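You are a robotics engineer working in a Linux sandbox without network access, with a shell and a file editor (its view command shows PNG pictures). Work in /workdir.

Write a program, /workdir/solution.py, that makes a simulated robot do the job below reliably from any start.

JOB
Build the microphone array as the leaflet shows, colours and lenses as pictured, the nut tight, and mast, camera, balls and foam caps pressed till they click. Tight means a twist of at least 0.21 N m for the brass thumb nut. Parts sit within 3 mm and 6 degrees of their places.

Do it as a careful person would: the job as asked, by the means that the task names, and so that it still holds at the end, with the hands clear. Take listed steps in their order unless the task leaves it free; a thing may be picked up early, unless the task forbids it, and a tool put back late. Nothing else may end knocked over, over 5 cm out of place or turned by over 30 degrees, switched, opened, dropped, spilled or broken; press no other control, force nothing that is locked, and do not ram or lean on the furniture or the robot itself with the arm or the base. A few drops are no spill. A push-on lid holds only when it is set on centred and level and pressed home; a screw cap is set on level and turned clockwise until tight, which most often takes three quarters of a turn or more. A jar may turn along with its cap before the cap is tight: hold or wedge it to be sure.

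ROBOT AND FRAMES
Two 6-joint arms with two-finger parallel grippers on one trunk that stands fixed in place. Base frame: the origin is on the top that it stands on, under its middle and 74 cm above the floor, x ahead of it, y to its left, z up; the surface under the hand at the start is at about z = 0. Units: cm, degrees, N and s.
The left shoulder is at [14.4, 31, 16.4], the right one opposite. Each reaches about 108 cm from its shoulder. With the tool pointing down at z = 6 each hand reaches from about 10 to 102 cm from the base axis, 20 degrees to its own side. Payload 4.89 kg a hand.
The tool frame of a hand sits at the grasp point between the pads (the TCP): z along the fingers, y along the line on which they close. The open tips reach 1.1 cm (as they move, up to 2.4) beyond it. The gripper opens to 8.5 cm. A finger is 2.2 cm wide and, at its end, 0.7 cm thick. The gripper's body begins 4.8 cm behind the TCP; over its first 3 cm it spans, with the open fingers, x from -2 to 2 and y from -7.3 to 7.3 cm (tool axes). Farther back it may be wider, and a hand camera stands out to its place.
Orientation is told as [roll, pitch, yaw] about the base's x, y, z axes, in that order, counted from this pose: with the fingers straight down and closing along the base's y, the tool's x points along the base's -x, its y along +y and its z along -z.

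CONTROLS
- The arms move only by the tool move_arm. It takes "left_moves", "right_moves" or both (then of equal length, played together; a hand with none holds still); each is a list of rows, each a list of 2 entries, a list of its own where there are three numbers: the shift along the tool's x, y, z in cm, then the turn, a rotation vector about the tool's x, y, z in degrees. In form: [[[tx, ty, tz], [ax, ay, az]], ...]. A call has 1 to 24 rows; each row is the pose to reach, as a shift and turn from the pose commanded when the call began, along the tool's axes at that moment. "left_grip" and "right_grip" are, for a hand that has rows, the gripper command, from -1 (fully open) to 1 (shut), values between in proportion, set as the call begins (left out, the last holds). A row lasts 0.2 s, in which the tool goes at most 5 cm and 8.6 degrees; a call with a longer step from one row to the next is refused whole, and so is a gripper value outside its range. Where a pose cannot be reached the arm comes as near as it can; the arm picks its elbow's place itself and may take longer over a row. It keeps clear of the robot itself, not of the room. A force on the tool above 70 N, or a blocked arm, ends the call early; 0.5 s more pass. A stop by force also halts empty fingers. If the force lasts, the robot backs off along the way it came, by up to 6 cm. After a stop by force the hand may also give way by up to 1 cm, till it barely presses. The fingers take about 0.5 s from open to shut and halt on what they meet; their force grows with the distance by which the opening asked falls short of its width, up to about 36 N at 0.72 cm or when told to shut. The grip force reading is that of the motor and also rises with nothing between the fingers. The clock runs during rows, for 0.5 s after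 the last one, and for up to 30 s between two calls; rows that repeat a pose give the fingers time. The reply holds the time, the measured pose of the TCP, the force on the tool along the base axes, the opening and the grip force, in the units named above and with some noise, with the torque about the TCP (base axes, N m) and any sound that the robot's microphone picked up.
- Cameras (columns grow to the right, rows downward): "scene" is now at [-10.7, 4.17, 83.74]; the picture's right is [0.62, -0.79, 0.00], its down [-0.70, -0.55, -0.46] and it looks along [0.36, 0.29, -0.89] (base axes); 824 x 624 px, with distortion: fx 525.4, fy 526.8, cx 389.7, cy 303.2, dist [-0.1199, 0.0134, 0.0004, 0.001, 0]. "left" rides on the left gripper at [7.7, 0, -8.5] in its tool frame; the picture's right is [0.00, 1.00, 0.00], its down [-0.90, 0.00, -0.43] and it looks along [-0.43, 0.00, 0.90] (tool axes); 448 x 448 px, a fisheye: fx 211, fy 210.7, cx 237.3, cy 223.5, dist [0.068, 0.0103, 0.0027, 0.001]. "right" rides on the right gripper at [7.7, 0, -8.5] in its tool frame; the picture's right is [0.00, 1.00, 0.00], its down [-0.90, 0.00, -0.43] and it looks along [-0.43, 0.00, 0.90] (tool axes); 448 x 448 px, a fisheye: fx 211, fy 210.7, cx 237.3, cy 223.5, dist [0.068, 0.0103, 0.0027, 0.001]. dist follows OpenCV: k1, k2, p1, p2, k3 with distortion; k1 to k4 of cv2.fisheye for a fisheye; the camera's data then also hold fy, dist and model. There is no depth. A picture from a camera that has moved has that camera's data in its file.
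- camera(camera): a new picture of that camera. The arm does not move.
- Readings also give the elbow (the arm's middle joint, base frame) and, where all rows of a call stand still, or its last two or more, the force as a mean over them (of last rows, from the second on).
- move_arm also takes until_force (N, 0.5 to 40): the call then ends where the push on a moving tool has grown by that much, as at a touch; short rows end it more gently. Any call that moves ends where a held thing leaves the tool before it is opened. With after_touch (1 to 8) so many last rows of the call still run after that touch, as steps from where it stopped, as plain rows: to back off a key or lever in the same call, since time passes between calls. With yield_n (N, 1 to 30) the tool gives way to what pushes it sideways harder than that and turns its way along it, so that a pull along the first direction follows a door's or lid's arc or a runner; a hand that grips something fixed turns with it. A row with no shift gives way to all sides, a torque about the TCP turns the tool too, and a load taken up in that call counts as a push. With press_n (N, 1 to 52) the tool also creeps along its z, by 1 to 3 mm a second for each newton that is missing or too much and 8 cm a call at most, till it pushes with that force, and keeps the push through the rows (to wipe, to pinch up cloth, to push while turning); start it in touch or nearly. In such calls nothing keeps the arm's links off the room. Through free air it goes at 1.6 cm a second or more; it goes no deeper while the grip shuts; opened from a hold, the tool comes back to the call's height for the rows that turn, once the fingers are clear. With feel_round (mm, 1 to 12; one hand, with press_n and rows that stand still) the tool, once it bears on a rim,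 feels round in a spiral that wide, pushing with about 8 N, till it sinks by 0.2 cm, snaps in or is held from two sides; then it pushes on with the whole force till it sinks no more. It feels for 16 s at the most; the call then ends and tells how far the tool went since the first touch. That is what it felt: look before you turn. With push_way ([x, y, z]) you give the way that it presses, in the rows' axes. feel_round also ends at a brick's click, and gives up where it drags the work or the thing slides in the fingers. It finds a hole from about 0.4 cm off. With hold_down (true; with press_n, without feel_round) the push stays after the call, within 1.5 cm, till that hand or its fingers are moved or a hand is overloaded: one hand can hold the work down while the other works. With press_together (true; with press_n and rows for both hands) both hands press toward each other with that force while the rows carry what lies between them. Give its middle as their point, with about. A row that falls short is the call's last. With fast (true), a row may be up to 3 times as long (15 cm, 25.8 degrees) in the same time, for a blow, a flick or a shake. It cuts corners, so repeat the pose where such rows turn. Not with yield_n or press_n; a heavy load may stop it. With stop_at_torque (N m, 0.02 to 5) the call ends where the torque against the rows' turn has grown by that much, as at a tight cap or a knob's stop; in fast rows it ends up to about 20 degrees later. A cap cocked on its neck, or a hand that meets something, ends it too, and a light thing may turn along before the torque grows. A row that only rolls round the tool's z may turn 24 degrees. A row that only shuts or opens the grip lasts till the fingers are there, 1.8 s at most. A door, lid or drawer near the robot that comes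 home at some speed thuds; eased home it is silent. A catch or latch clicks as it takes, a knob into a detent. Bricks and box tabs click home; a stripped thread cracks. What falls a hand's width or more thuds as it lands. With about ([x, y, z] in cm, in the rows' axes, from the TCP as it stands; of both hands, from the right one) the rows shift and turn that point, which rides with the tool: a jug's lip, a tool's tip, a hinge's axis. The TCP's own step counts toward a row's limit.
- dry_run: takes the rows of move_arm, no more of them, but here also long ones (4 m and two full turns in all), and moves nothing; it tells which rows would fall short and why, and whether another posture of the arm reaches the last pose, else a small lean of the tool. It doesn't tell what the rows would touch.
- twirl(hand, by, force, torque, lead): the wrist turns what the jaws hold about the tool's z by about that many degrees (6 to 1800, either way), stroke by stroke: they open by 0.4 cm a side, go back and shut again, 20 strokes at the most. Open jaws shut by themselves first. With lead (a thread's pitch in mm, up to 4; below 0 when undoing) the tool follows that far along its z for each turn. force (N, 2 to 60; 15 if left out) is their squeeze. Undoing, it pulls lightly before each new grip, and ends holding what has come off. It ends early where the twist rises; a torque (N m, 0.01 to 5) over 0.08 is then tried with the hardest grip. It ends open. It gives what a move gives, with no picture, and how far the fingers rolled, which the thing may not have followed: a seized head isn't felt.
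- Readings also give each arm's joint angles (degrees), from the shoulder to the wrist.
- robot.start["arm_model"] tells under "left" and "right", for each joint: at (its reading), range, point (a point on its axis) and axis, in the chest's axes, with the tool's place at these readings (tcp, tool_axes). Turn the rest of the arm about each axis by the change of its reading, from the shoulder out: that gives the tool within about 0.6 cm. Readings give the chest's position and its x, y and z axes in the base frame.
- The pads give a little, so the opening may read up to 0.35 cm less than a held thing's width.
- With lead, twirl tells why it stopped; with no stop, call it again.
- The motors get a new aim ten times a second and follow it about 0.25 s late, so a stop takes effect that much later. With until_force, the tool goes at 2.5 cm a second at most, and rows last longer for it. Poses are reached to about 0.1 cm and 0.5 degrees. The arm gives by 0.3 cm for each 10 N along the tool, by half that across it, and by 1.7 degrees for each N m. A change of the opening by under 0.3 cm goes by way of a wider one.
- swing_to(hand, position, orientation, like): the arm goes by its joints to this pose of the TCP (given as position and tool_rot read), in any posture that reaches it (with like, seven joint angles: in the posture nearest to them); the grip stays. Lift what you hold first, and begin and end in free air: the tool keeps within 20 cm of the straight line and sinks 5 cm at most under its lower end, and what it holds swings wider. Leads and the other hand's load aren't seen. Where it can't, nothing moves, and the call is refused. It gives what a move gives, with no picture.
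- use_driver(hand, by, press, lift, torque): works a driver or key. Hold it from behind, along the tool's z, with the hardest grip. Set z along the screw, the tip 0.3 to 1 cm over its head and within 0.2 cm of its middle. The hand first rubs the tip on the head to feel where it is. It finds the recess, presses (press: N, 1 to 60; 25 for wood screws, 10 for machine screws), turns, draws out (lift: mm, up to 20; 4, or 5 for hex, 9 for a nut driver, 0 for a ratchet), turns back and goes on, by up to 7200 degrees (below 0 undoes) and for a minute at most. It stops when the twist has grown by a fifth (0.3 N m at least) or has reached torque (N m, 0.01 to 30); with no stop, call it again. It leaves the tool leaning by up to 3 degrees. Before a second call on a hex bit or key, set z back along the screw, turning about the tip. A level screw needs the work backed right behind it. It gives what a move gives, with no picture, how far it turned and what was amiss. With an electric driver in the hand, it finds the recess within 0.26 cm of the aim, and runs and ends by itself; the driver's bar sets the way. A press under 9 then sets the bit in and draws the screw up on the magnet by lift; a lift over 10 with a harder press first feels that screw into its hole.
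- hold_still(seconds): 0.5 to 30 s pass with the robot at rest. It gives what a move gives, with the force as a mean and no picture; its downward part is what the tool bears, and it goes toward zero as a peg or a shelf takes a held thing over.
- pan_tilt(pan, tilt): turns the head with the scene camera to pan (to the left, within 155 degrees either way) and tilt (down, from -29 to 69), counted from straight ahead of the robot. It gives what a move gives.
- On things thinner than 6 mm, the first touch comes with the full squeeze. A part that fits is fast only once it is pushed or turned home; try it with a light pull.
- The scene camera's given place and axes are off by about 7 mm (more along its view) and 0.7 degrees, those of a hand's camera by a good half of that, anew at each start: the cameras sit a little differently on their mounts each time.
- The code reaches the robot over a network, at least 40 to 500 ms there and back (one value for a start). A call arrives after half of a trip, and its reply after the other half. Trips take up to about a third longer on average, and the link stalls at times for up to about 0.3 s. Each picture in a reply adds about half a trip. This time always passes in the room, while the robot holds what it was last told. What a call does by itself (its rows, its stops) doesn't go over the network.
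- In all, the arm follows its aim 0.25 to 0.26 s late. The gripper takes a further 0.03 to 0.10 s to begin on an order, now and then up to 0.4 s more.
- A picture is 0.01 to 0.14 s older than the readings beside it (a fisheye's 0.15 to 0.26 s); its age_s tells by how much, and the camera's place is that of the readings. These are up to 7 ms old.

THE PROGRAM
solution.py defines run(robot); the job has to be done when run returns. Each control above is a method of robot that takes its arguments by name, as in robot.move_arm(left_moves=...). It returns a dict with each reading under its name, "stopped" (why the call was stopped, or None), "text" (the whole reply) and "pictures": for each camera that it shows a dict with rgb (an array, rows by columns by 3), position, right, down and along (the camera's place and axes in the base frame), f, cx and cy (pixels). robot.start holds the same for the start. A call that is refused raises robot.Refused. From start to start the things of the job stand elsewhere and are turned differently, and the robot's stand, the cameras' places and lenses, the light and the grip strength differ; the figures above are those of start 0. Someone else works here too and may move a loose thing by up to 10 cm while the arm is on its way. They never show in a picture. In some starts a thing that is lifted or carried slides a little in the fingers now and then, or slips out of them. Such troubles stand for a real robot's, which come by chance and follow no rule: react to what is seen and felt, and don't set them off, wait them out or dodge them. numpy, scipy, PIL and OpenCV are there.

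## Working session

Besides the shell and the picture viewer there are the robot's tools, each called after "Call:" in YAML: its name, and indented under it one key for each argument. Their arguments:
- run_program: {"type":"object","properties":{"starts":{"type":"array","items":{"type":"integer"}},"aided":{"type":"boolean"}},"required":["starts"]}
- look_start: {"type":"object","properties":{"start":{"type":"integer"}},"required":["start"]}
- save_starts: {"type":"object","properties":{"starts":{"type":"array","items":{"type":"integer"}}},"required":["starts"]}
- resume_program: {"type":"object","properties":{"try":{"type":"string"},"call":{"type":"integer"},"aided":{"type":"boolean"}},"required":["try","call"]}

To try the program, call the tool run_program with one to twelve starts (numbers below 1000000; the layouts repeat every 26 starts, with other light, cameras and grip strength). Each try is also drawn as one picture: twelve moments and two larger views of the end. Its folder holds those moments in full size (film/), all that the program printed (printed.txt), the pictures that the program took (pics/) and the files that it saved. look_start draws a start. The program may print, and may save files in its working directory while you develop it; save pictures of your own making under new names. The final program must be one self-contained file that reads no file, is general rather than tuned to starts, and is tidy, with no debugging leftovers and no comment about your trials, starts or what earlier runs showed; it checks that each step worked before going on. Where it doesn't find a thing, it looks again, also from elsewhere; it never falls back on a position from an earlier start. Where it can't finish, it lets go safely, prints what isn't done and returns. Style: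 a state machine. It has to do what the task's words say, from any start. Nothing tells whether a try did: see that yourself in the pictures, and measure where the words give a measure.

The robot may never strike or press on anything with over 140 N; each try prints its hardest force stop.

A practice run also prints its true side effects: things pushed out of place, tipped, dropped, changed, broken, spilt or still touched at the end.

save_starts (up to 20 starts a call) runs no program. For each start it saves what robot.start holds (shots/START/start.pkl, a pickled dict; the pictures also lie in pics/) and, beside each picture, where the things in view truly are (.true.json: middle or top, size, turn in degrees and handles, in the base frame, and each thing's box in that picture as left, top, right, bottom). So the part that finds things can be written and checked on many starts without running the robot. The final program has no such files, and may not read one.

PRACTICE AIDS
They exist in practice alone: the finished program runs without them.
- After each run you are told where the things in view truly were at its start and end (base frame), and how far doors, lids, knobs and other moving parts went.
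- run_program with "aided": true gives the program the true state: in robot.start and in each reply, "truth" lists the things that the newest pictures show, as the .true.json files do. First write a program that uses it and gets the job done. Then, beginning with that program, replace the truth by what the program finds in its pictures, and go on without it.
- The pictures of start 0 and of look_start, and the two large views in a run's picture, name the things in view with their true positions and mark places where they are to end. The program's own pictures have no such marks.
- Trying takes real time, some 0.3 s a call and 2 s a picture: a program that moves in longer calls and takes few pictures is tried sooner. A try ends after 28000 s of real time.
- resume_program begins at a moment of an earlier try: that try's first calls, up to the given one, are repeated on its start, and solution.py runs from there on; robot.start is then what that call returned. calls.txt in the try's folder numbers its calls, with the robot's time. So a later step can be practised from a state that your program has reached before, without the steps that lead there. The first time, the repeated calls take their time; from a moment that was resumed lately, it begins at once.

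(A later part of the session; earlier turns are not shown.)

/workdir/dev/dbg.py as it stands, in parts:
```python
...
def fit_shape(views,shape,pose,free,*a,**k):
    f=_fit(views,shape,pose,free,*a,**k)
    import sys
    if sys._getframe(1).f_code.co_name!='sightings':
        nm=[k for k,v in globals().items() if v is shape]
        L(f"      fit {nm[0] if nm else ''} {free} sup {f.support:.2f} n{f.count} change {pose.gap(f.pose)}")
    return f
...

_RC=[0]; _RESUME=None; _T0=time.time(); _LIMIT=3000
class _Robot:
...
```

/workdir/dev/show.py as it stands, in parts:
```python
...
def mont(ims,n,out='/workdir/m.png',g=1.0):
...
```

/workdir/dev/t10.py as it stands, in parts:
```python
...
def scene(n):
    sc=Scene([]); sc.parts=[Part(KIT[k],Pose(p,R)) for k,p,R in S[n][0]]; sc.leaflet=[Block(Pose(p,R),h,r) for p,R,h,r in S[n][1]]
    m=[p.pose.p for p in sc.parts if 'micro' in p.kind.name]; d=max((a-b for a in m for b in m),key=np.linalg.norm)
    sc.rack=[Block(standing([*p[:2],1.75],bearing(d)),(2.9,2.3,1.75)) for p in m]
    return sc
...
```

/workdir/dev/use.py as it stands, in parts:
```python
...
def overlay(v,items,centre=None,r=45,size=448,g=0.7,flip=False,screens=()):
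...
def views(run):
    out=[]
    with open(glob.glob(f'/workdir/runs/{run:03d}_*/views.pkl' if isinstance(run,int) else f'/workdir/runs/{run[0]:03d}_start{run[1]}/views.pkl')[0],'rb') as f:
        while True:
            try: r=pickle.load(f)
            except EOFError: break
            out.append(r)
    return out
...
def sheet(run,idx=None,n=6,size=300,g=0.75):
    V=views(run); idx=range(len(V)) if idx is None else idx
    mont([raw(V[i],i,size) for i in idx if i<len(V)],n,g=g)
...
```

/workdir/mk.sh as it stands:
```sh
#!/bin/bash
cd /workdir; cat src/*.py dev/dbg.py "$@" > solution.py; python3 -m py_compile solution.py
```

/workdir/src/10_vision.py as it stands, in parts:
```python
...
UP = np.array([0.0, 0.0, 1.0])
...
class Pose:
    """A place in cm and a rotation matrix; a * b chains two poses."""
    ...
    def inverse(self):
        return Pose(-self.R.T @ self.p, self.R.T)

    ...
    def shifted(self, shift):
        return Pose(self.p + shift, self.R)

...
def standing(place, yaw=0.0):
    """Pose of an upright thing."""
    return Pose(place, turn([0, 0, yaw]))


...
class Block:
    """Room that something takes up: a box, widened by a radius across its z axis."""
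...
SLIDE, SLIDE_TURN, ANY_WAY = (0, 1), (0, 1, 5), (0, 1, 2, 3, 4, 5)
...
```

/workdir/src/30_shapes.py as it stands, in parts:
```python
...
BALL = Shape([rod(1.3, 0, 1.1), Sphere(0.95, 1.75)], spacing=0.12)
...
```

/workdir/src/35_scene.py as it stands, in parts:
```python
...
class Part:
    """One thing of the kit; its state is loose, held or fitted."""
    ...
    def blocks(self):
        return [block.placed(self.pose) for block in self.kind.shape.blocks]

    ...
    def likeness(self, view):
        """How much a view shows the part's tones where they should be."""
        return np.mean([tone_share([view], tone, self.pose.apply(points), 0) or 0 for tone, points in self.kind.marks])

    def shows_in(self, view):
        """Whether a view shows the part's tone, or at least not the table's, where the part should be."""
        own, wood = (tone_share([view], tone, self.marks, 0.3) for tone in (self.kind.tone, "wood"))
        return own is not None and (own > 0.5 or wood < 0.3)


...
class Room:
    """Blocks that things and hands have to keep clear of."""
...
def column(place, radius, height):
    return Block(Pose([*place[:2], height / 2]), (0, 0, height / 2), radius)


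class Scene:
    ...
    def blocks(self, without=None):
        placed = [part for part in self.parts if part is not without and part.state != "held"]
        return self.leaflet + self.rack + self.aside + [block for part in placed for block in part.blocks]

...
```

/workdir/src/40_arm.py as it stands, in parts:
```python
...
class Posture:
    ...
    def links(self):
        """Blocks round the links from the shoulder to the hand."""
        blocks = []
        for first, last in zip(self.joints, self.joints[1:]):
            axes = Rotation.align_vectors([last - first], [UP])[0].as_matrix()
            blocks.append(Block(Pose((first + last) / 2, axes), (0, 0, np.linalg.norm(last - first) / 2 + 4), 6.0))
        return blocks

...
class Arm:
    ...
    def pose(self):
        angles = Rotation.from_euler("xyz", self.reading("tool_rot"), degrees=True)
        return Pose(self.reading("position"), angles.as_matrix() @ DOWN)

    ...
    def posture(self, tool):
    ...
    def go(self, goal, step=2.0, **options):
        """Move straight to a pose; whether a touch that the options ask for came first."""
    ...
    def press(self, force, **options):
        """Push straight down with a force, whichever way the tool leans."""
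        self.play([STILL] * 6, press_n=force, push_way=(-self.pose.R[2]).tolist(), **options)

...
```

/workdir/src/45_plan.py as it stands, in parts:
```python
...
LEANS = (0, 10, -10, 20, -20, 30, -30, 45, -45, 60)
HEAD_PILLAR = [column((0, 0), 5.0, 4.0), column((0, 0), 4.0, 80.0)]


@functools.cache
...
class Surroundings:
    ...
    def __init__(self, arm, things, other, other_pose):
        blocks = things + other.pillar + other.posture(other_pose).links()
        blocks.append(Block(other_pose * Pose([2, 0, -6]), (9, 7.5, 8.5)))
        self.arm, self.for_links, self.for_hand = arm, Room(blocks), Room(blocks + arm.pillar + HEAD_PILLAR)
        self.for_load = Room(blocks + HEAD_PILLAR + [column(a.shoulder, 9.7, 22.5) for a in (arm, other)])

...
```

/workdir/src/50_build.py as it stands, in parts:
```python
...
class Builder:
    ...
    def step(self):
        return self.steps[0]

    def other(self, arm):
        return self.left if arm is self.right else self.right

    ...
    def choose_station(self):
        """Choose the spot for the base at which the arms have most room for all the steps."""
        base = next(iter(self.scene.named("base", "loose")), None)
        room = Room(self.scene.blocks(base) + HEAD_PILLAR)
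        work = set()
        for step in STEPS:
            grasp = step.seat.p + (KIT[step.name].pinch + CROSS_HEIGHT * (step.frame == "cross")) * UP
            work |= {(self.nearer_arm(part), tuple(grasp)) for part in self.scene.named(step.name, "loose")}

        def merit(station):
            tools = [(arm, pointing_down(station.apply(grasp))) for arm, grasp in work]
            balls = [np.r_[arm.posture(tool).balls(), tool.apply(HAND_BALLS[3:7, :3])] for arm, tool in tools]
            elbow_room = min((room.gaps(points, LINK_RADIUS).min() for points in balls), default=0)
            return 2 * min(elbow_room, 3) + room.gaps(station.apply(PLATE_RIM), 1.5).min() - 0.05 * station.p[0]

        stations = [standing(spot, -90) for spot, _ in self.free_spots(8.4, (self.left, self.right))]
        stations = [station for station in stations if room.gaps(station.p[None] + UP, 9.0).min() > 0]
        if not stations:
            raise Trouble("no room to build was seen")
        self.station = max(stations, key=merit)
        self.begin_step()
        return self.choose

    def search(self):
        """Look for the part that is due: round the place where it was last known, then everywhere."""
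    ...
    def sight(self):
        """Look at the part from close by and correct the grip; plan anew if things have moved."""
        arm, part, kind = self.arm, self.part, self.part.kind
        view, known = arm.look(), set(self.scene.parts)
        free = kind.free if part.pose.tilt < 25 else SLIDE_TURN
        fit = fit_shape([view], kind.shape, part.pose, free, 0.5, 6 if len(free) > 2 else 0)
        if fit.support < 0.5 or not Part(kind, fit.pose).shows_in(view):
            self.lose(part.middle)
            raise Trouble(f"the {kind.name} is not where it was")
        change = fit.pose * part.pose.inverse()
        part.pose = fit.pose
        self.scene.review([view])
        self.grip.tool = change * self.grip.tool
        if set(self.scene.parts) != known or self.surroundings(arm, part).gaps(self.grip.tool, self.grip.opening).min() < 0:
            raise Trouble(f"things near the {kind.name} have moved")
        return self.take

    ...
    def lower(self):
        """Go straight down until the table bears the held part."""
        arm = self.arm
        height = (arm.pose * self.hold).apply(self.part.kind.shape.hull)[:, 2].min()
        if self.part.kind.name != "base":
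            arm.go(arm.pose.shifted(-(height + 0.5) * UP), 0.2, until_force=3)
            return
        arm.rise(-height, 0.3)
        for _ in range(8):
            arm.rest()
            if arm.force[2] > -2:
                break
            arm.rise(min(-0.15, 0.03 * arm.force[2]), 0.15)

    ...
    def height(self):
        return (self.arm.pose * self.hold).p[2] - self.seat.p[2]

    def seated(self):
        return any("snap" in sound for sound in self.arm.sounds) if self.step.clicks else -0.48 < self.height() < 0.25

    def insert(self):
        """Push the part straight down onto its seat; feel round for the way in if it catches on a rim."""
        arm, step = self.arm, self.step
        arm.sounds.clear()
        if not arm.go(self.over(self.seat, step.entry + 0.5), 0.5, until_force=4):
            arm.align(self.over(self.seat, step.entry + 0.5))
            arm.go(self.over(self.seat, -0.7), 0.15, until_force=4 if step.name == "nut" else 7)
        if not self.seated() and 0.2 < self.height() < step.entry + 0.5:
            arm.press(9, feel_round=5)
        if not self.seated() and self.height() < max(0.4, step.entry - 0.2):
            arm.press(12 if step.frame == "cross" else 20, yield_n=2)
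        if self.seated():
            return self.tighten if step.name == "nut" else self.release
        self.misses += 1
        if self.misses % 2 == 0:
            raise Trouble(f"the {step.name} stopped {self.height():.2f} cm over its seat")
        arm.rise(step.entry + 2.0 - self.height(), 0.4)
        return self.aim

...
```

```bash
cd /workdir && cat > dev/t31.py <<'E'
from dev.t19 import *
import multiprocessing as mp
RUNS=[(30,0),(31,11),(31,1),(32,2),(32,3),(32,5),(32,12),(32,15)]
def job(run):
    V=views(run); out=[]
    for i,r in enumerate(V):
        if r['state']!='aim': continue
        v=mk(r); held=cur(r); k=held.kind
        tp=tr(r,k.name,held.middle)
        if tp is None: continue
        B=standing((0,0,0),v.tool.yaw).R
        t0=(tp-held.middle)@B
        res=[]
        for free in ((0,),(0,2)):
            f=fit_shape([v],k.shape,held.pose,free,0.8,3,basis=B)
            res.append(((f.pose.p-held.pose.p)@B,f.support))
        out.append((run,i,k.name,t0,res))
    return out
if __name__=='__main__':
    cv2.setNumThreads(1)
    R=[x for o in mp.Pool(2).map(job,RUNS) for x in o]
    pickle.dump(R,open('dev/slides.pkl','wb'))
    import collections
    G=collections.defaultdict(list)
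    for x in R: G[x[2].split()[-1]].append(x)
    for k,xs in G.items():
        T=np.array([x[3] for x in xs]); med=np.median(T,0); F=np.array([x[4][1][0] for x in xs]); 
        print(k,len(xs),'median truth',med,'fit xz median',np.median(F,0),'err sd',(F-T).std(0),'sup',np.median([x[4][0][1] for x in xs]).round(2),np.median([x[4][1][1] for x in xs]).round(2))
        for x in xs:
            if np.abs(x[3]-med).max()>0.15 or np.abs(x[4][1][0]-np.median(F,0)).max()>0.2: print('    ',x[0],x[1],'truth',x[3]-med,'x',x[4][0][0][0].round(2),'%.2f'%x[4][0][1],'xz',x[4][1][0],'%.2f'%x[4][1][1])
E
OMP_NUM_THREADS=1 python3 -m dev.t31
```

```text
camera 8 median truth [ 0.09  0.01 -0.01] fit xz median [-0.08 -0.    0.09] err sd [0.15 0.03 0.19] sup 0.73 0.75
     (32, 3) 31 truth [ 0.22 -0.05  0.08] x 0.36 0.52 xz [ 0.51 -0.   -0.29] 0.64
     (32, 5) 31 truth [ 0.19  0.04 -0.02] x 0.11 0.74 xz [ 0.49 -0.   -0.3 ] 0.75
ball 1 median truth [ 0.09  0.03 -0.04] fit xz median [ 0.23 -0.   -0.32] err sd [0. 0. 0.] sup 0.87 0.93
mast 8 median truth [-0.06  0.01  0.04] fit xz median [-0.09  0.    0.1 ] err sd [0.12 0.03 0.13] sup 0.72 0.7
     (32, 5) 47 truth [-0.05  0.02 -0.02] x -0.15 0.52 xz [-0.06  0.   -0.1 ] 0.52
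     (32, 15) 61 truth [-0.01 -0.01 -0.24] x -0.24 0.39 xz [-0.28  0.    0.07] 0.38
cross 9 median truth [-0.01 -0.01  0.02] fit xz median [-0.05  0.   -0.05] err sd [0.48 0.02 0.1 ] sup 0.59 0.64
     (31, 11) 51 truth [ 0.76  0.01 -0.45] x 0.84 0.30 xz [-0.8  0.  -0.7] 0.33
nut 8 median truth [ 0.02 -0.    0.02] fit xz median [ 0.23  0.   -0.28] err sd [0.25 0.03 0.25] sup 0.66 0.67
     (31, 11) 61 truth [ 0.1  -0.01 -0.  ] x -0.03 0.61 xz [-0.04 -0.    0.02] 0.60
     (32, 2) 59 truth [-0.   -0.02  0.  ] x -0.06 0.81 xz [-0.07  0.    0.01] 0.81
     (32, 12) 62 truth [-0.02  0.02 -0.04] x 0.03 0.34 xz [ 0.54 -0.   -0.8 ] 0.37
     (32, 15) 69 truth [-0.17  0.03  0.01] x 0.07 0.52 xz [ 0.4   0.   -0.51] 0.58
mount 36 median truth [ 0.04 -0.    0.06] fit xz median [ 0.05 -0.   -0.05] err sd [0.13 0.02 0.14] sup 0.6 0.63
     (30, 0) 80 truth [ 0.2   0.02 -0.01] x 0.05 0.81 xz [ 0.18  0.   -0.19] 0.83
     (31, 11) 65 truth [0.16 0.   0.24] x 0.14 0.54 xz [-0.07  0.    0.36] 0.58
     (31, 11) 81 truth [-0.18 -0.03  0.04] x -0.01 0.64 xz [-0.07 -0.    0.1 ] 0.65
     (31, 1) 63 truth [ 0.16 -0.02 -0.06] x 0.06 0.54 xz [ 0.12 -0.   -0.09] 0.54
     (31, 1) 67 truth [ 0.14  0.01 -0.01] x 0.29 0.71 xz [ 0.43 -0.   -0.2 ] 0.77
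     (32, 2) 71 truth [ 0.17  0.05 -0.07] x -0.01 0.58 xz [ 0.07 -0.   -0.11] 0.63
     (32, 2) 75 truth [-0.23 -0.01 -0.02] x -0.24 0.58 xz [-0.31 -0.    0.02] 0.58
     (32, 12) 74 truth [ 0.19  0.03 -0.08] x 0.06 0.50 xz [ 0.21  0.   -0.22] 0.59
     (32, 12) 78 truth [ 0.19 -0.01 -0.06] x 0.02 0.55 xz [ 0.13 -0.   -0.16] 0.57
     (32, 15) 77 truth [ 0.07 -0.02  0.03] x -0.0 0.47 xz [-0.28 -0.    0.34] 0.49
     (32, 15) 81 truth [-0.17 -0.01  0.09] x -0.02 0.57 xz [-0.25 -0.    0.37] 0.57
     (32, 15) 85 truth [-0.16 -0.03 -0.09] x -0.03 0.83 xz [ 0.02 -0.   -0.08] 0.86
microphone 35 median truth [ 0.06 -0.   -0.  ] fit xz median [ 0.23 -0.   -0.36] err sd [0.28 0.03 0.38] sup 0.69 0.77
     (30, 0) 88 truth [ 0.    0.05 -0.03] x 0.15 0.72 xz [ 0.45  0.   -0.45] 0.80
     (31, 11) 97 truth [ 0.06  0.07 -0.01] x 0.25 0.79 xz [ 0.35  0.   -0.14] 0.86
     (31, 11) 101 truth [-0.18  0.02 -0.03] x -0.01 0.70 xz [ 0.15 -0.   -0.24] 0.79
     (31, 11) 105 truth [-0.21  0.02  0.04] x 0.03 0.78 xz [ 0.15  0.   -0.21] 0.82
     (31, 1) 87 truth [ 0.07 -0.06 -0.1 ] x 0.19 0.76 xz [ 0.5  -0.   -0.49] 0.89
     (32, 2) 83 truth [ 0.03  0.04 -0.01] x 0.04 0.39 xz [ 0.58 -0.   -0.72] 0.49
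     (32, 2) 87 truth [ 0.07  0.01 -0.  ] x 0.14 0.38 xz [ 0.8   0.   -0.86] 0.54
     (32, 2) 91 truth [ 0.05 -0.01 -0.  ] x 0.03 0.43 xz [ 0.1   0.   -0.07] 0.39
     (32, 3) 79 truth [-0.17  0.01  0.03] x -0.16 0.80 xz [ 0.01  0.   -0.28] 0.92
     (32, 3) 87 truth [-0.14  0.06  0.  ] x -0.07 0.40 xz [ 0.41  0.   -0.6 ] 0.55
     (32, 5) 78 truth [-0.21 -0.02 -0.04] x -0.04 0.82 xz [ 0.13  0.   -0.28] 0.80
     (32, 5) 82 truth [-0.16  0.02  0.01] x -0.26 0.70 xz [-0.09 -0.   -0.26] 0.77
     (32, 12) 86 truth [0.   0.02 0.03] x 0.13 0.40 xz [ 0.6   0.   -0.68] 0.53
     (32, 12) 90 truth [-0.07 -0.04 -0.  ] x -0.05 0.30 xz [ 0.65 -0.   -0.89] 0.48
     (32, 12) 94 truth [-0.04  0.05  0.02] x -0.09 0.33 xz [ 0.44 -0.   -0.69] 0.34
     (32, 15) 89 truth [-0.05 -0.01 -0.69] x -0.38 0.52 xz [-0.57  0.    0.28] 0.50
     (32, 15) 90 truth [ 0.34 -0.01 -0.64] x -0.01 0.55 xz [ 0.82 -0.   -1.31] 0.63
     (32, 15) 98 truth [-0.04 -0.03 -0.03] x 0.03 0.37 xz [-0.54 -0.    0.82] 0.50
     (32, 15) 102 truth [0.02 0.03 0.03] x -0.02 0.44 xz [-0.29  0.    0.42] 0.54
cap 24 median truth [-0.07  0.01  0.05] fit xz median [-0.17 -0.    0.23] err sd [0.16 0.03 0.17] sup 0.44 0.54
     (30, 0) 104 truth [ 0.06 -0.01  0.02] x 0.09 0.30 xz [-0.26 -0.    0.46] 0.39
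     (30, 0) 108 truth [-0.07 -0.02 -0.11] x -0.12 0.68 xz [-0.1  -0.   -0.03] 0.67
     (31, 11) 117 truth [0.09 0.03 0.03] x 0.28 0.63 xz [ 0.2  -0.    0.14] 0.70
     (31, 11) 125 truth [-0.08 -0.02  0.  ] x -0.0 0.46 xz [-0.46 -0.    0.51] 0.60
     (31, 1) 107 truth [0.02 0.03 0.19] x 0.11 0.36 xz [-0.28  0.    0.45] 0.57
     (32, 2) 103 truth [-0.13 -0.02 -0.  ] x -0.3 0.61 xz [-0.38 -0.    0.14] 0.75
     (32, 3) 103 truth [-0.02  0.04  0.01] x -0.03 0.34 xz [-0.05 -0.    0.03] 0.34
     (32, 5) 106 truth [-0.18 -0.01 -0.07] x 0.07 0.30 xz [-0.49 -0.    0.58] 0.43
     (32, 12) 102 truth [ 0.04 -0.02  0.06] x 0.28 0.38 xz [0.07 0.   0.23] 0.44
     (32, 12) 106 truth [-0.11 -0.07  0.03] x -0.3 0.75 xz [-0.39  0.    0.14] 0.75
     (32, 12) 110 truth [ 0.17 -0.05  0.02] x 0.04 0.48 xz [-0.21 -0.    0.27] 0.54
     (32, 15) 114 truth [-0.02  0.   -0.  ] x -0.22 0.36 xz [-0.6   0.    0.72] 0.53
     (32, 15) 122 truth [ 0.01  0.03 -0.03] x 0.17 0.53 xz [ 0.09 -0.    0.07] 0.58
```

```bash
cd /workdir && python3 - <<'E'
from dev.use import *
V=views((32,15))
for i in range(0,16): print(i,V[i]['side'],V[i]['tool'][0].round(),round(Pose(*V[i]['tool']).yaw))
sheet((32,15),range(0,16),n=4,size=300)
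E
```

```text
0 right [46. -8. 36.] 0
1 right [ 46. -12.  36.] 170
2 left [34. 62. 36.] 20
3 left [32. 42. 36.] 170
4 left [32. 62. 22.] 20
5 left [32. 79. 22.] 0
6 left [28. 74. 22.] 160
7 left [22. 76. 22.] 90
8 left [12. 78. 22.] 60
9 left [20. 76. 22.] -40
10 left [32. 62. 22.] 20
11 left [32. 79. 22.] 0
12 left [28. 74. 22.] 160
13 left [22. 76. 22.] 90
14 left [12. 78. 22.] 60
15 left [20. 76. 22.] -40
```

View /workdir/m.png

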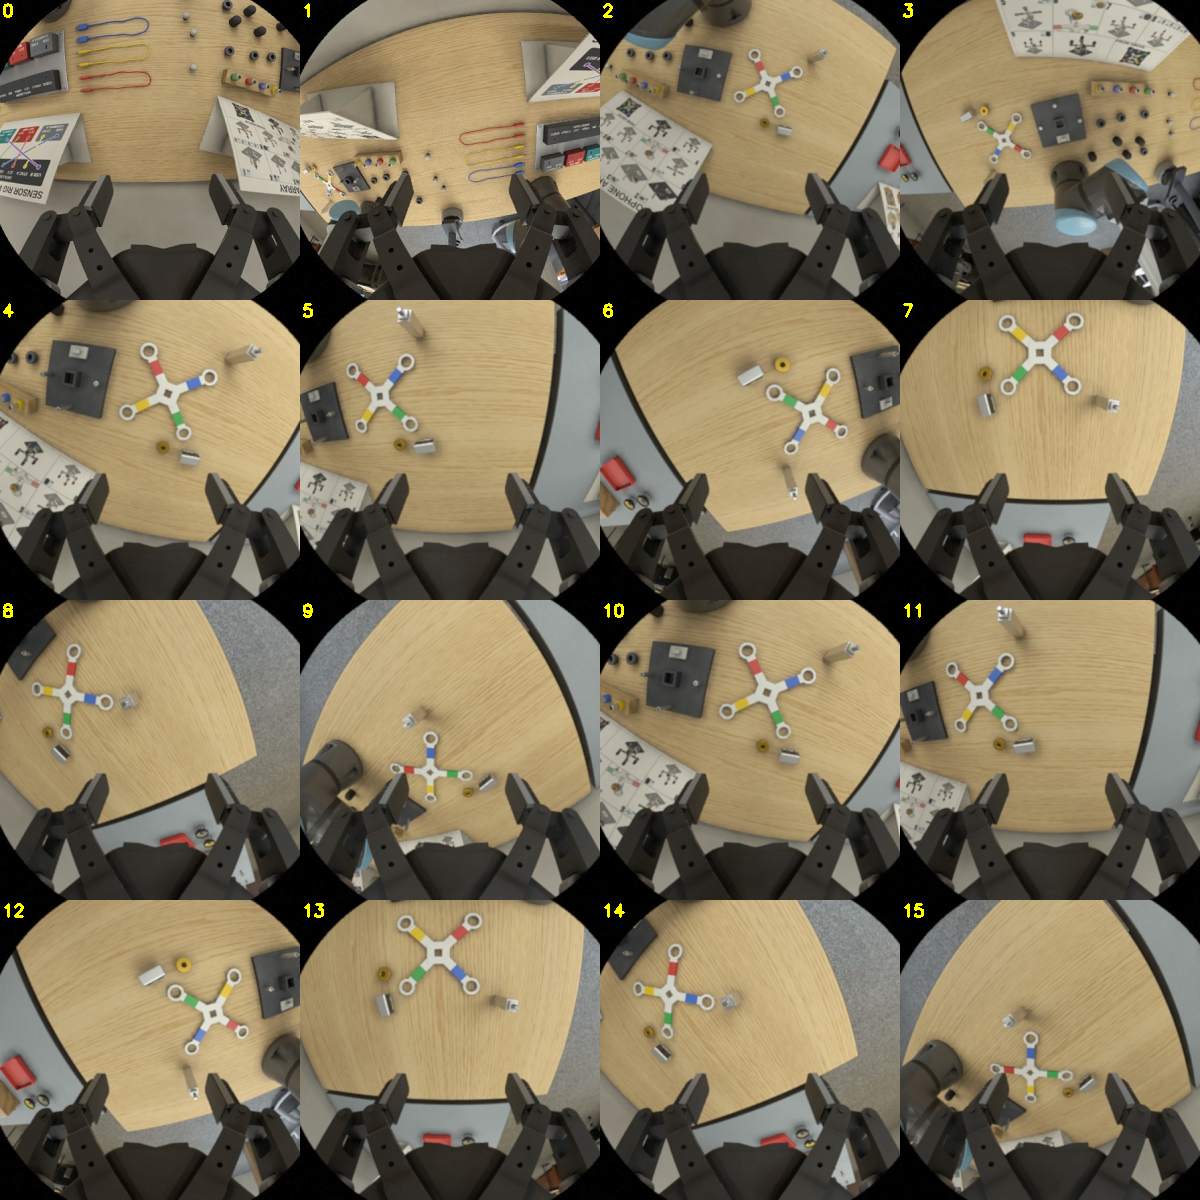

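```bash
cd /workdir && ./lg.sh 032_start15 260 60; ./lg.sh 032_start12 260 14
```

```text
 GET_BEARINGS TAKE_STOCK !!! Trouble('the left arm stopped short: stopped in row 3 (left hand): the force on the tool passed its limit  RECOVER TAKE_STOCK cal  0.0089 cal  0.0104 station [48.31 -7.32  0.  ] lacking []
#149 [base] right t231.7 w240 p16 |s .80 |t .58 SET_DOWN v34TB[-0.29, -0.13, 0.07]t0 .76
#178 [camera] left t307.2 w315 p18 |s v35TB[-0.01, -0.26, 0.0]t0 .70 |t .73 |a .73 .51 |r .76
#207 [ball] right t364.3 w367 p20 |s .94 |t .49 |a .44 .71 |r .93
#231 [ball] right t397.2 w399 p21 |s .93 |t .45 |a .45 .83 <feel_round> |r .84
#256 [ball] right t436.3 w450 p23 |s .48 !!! Trouble('the ball is not where it was') RECOVER SEARCH
#275 [ball] right t468.8 w486 p24 |s .40(d0.40 r0.0) !!! Trouble('the ball is not where it was') RECOVER SEARCH
#294 [ball] right t502.7 w527 p27 |s .72 |t .46 |a .44 .84 <feel_round> |r .92
#319 [mast] left t548.6 w583 p31 |s .85 |t .66 |a v61TB[0.0, 0.07, -0.21]t1 .40 .81 <feel_round> |r .84
#349 [cross] left t598.4 w648 p32 lean10 |s v63TB[-0.21, -0.08, -0.0]t0 .77 |t .60 |a .55 .95 |r .71
#377 [nut] left t649.0 w709 p34 |s .88 |t .86 |a .56 .72 <feel_round> tw720 tw720 tw720 tw27the twist at the wrist rose to the torque asked for |r .81
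#409 [mount] right t869.2 w998 p37 |s .96 |t .61 |a .67 .91 <feel_round> |r .91
#437 [mount] right t908.7 w1049 p39 |s .91 |t .81 |a .47 .85 <feel_round> |r .85
#463 [mount] right t957.2 w1110 p41 |s v79TB[-0.21, -0.06, -0.0]t0 .97 |t .44 |a .56 .87 |r .96
#485 [mount] right t994.2 w1161 p43 |s v83TB[-0.25, -0.03, -0.0]t0 .97 |t .79 |a .83 .83 <feel_round> |r .90
#513 [red microphone] right t1037.0 w1225 p48 |s .71 |t .47 |a v89TB[0.02, 0.02, -0.69]t0 .51(d0.38 r0.0) .69 |a v90TB[0.01, 0.41, -0.64]t1 .55 .67 !!! Trouble('the red microphone stopped 3.43 cm over its seat') RECOVER SET_DOWN v91TB[-0.11, 0.43, -0.0]t0 .84(
#548 [red microphone] right t1096.2 w1304 p53 |s .79 |t .54 |a .53 .78 |r .82
#572 [yellow microphone] right t1135.9 w1365 p61 |s .69 |t .35 |a .37 .71 <feel_round> |r .86
#597 [green microphone] right t1184.8 w1437 p68 |s v100TB[0.27, -0.18, -0.0]t0 .74(d0.45 r0.0) |t .39 |a .43 .72 <feel_round> |r .84
#621 [blue microphone] right t1232.9 w1511 p75 |s .76 |t .43 |a .82 .84 |r .80
#648 [cap] right t1286.6 w1599 p78 |s .92 |t .56 |a .47 .66 <feel_round> |r .77
#673 [cap] right t1332.1 w1679 p80 |s .81 |t .43 |a .33 .67 |r .64
#697 [cap] right t1375.3 w1749 p82 |s .93 |t .46 |a .33 .71 <feel_round> |r .77
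#725 [cap] right t1433.5 w1857 p84 !!! Trouble('there is no way to take the cap') RECOVER
#731 [cap] right t1437.3 w1864 p85 lean10 |s .81 |t .44 |a .51 .80 |r .77
#763 FINISH  right t1488.7 c763 w1943 p88
 GET_BEARINGS TAKE_STOCK cal  0.0107 cal  0.0089 station [47.09 -4.47  0.  ] lacking []
#120 [base] right t155.2 w190 p19 |s .70 |t v27TB[0.21, 0.07, 0.07]t0 .47 SET_DOWN .67(d0.26 r0.2)
#149 [camera] left t227.2 w268 p20 |s .55(d0.11 r5.2) |t .66 |a .66 .57(d0.25 r0.3) |r .76
#180 [ball] right t277.6 w327 p24 |s .39(d0.65 r0.0) !!! Trouble('the ball is not where it was') RECOVER SEARCH
#202 [ball] right t307.1 w357 p27 |s .74 |t .68 |a .60 .60 <feel_round> |r .85
#229 [ball] right t344.7 w400 p32 |s .80 |t .42 |a .78 .67 <feel_round> |r .81
#252 [ball] right t375.5 w435 p34 |s .57 |t .94 |a .87 .57 |r .60
#276 [mast] left t408.1 w477 p35 |s .75(d0.03 r3.3) |t .64 |a .72 .77 <feel_round> |r .83
#305 [cross] left t446.7 w536 p36 lean10 |s .75 |t .54 |a .81 .92 |r .72
#330 [nut] left t484.4 w588 p37 lean20 RELAY |s .84 |t .68 SET_DOWN .69
#408 [nut] right t538.7 w668 p42 |s .90 |t .48 |a .38 .78 <feel_round> tw720 tw720 tw720 tw11the twist at the wrist rose to the torque asked for |r v63TB[0.21, 0.07, 0.05]t0 .90
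#442 [mount] right t727.2 w948 p46 |s .81 |t .41 |a .48 .85 <feel_round> |r .74
#469 [mount] right t764.8 w999 p50 |s .76 |t v69TB[0.21, -0.12, 0.1]t0 .52 |a .53 .77 <feel_round> |r .71
#497 [mount] right t810.2 w1062 p52 |s .92 |t v73TB[0.21, 0.12, -0.0]t1 .52 |a .50 .86 <feel_round> |r .86
```

```bash
cd /workdir && python3 - <<'E'
from dev.use import *
ims=[]
for run in ((32,15),(32,12),(32,2),(32,3)):
    V=views(run)
    for i,r in enumerate(V):
        if r['state']=='sight' and r['step']=='ball':
            v=mk(r); p=cur(r); f=fit_shape([v],BALL,p.pose,SLIDE,0.5)
            im=overlay(v,[(BALL,f.pose)],p.middle,r=50,size=240).copy(); cv2.putText(im,f"{run[1]}:{i} {f.support:.2f} {Part(p.kind,f.pose).likeness(v):.2f}",(2,16),0,0.5,(0,255,255),2); ims.append(im)
mont(ims,5)
E
```

```text
(no output)
```

View /workdir/m.png

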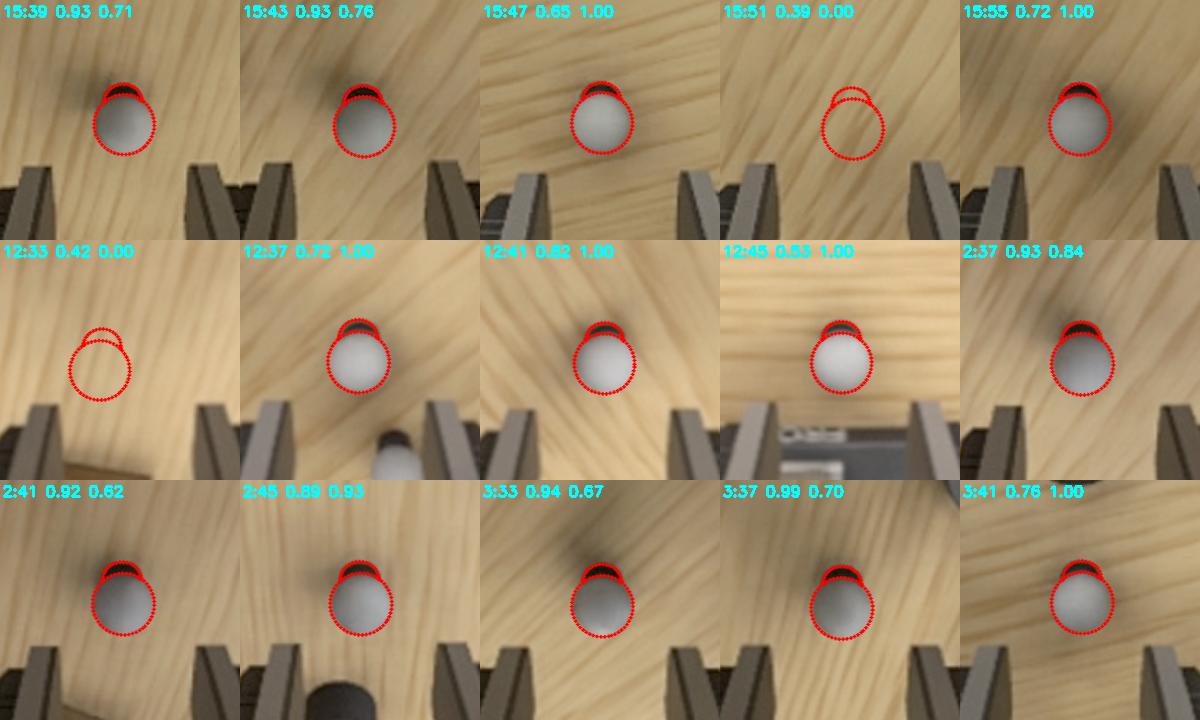

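```bash
cd /workdir && python3 - <<'E'
from dev.ed import sub
sub('45_plan.py','''HEAD_PILLAR = [column((0, 0), 5.0, 4.0), column((0, 0), 4.0, 80.0)]
''','''HEAD_PILLAR = [column((0, 0), 5.0, 4.0), column((0, 0), 4.0, 80.0)]
WALL = Block(Pose([83, 20, 60]), (10, 120, 60))
''')
sub('45_plan.py','blocks = things + other.pillar + other.posture(other_pose).links()','blocks = [WALL, *things, *other.pillar, *other.posture(other_pose).links()]')
sub('50_build.py','room = Room(self.scene.blocks(base) + HEAD_PILLAR)','room = Room([WALL, *HEAD_PILLAR, *self.scene.blocks(base)])')
sub('50_build.py','''        if fit.support < 0.5 or not Part(kind, fit.pose).shows_in(view):
''','''        seen = Part(kind, fit.pose)
        if fit.support < 0.52 - 0.17 * seen.likeness(view) or not seen.shows_in(view):
''')
sub('50_build.py','''        if not self.seated() and 0.2 < self.height() < step.entry + 0.5:
            arm.press(9, feel_round=5)
''','''        sag = self.height() - step.entry
        if 0.3 < sag < 1.3 and not self.misses:
            self.hold = arm.pose.inverse() * (arm.pose * self.hold).shifted(-sag * UP)
        elif not self.seated() and 0.2 < self.height() < step.entry + 0.5:
            arm.press(9, feel_round=5)
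''')
E
grep -n "stopped .* over\|feel_round" runs/03[012]*/log.txt | head -0; python3 - <<'E'
import glob,re
# heights at first touch before feel_round, per step
import collections
G=collections.defaultdict(list)
for f in sorted(glob.glob('/workdir/runs/03[012]_*/log.txt')):
    L=open(f).read().split('\n'); step=None
    for i,l in enumerate(L):
        if l.startswith('insert'): step=l.split('[')[1].split(']')[0].split()[-1]; i0=i
        if 'feel_round' in l and l.startswith('        c'):
            z=lambda s: float(re.search(r' t[\d.]+ \[([^]]*)\]',s)[1].split(',')[2])
            j=i
            while L[j+1].startswith('        c'): j+=1
            G[step].append(round(z(L[i-1])-z(L[j]),2))
for k,v in G.items(): print(k,sorted(v))
E
(OMP_NUM_THREADS=1 timeout 500 python3 -m dev.sim 6 15 13 25)
```

```text
camera [0.7, 0.74, 0.76, 0.8]
nut [0.38, 0.41, 0.41, 0.51, 0.52, 0.54, 0.56, 0.58]
mount [0.05, 0.31, 0.62, 0.64, 0.7, 0.71, 0.71, 0.71, 0.73, 0.75, 0.75, 0.77, 0.79, 0.82, 0.82, 0.82, 0.83, 0.83, 0.84, 0.87, 0.98]
microphone [0.54, 2.54, 2.55, 2.56, 2.58, 2.6, 2.61, 2.64, 2.65, 2.65, 2.66, 2.68, 2.7, 2.71, 2.71, 2.73, 2.73, 2.79]
cap [1.75, 1.78, 1.81, 1.83, 1.87, 1.87, 1.87, 1.9, 1.95, 1.96, 1.96, 1.97, 1.99, 2.0]
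ball [0.54, 0.58, 0.6, 0.6, 0.61, 0.61, 0.61, 0.61, 0.62, 0.63, 0.64, 0.66, 0.69]
mast [2.05, 2.2]
cross [0.56]
15 45s 367 calls 2428 rows [ 48. -12.] edge -33 crossL l10 c1.9 
6 46s 376 calls 2491 rows [47. -7.] edge -33 ballR l10 c1.2 | mastL l10 c1.9 | crossL l10 c2.2 
13 48s 354 calls 2330 rows [53. -1.] edge -33 crossL l10 c2.1 
25 54s 366 calls 2426 rows [49.  3.] edge -29 crossL l10 c1.9 | capR l10 c1.0 
```

```bash
cd /workdir && python3 - <<'E'
from dev.ed import sub
sub('50_build.py','arm.go(arm.pose.shifted(-(height + 0.5) * UP), 0.2, until_force=3)','arm.go(arm.pose.shifted(-(height + 1.5) * UP), 0.2, until_force=3)')
sub('/workdir/dev/dbg.py','_LIMIT=3000','_LIMIT=4800')
E
./mk.sh
```

```text
(no output)
```

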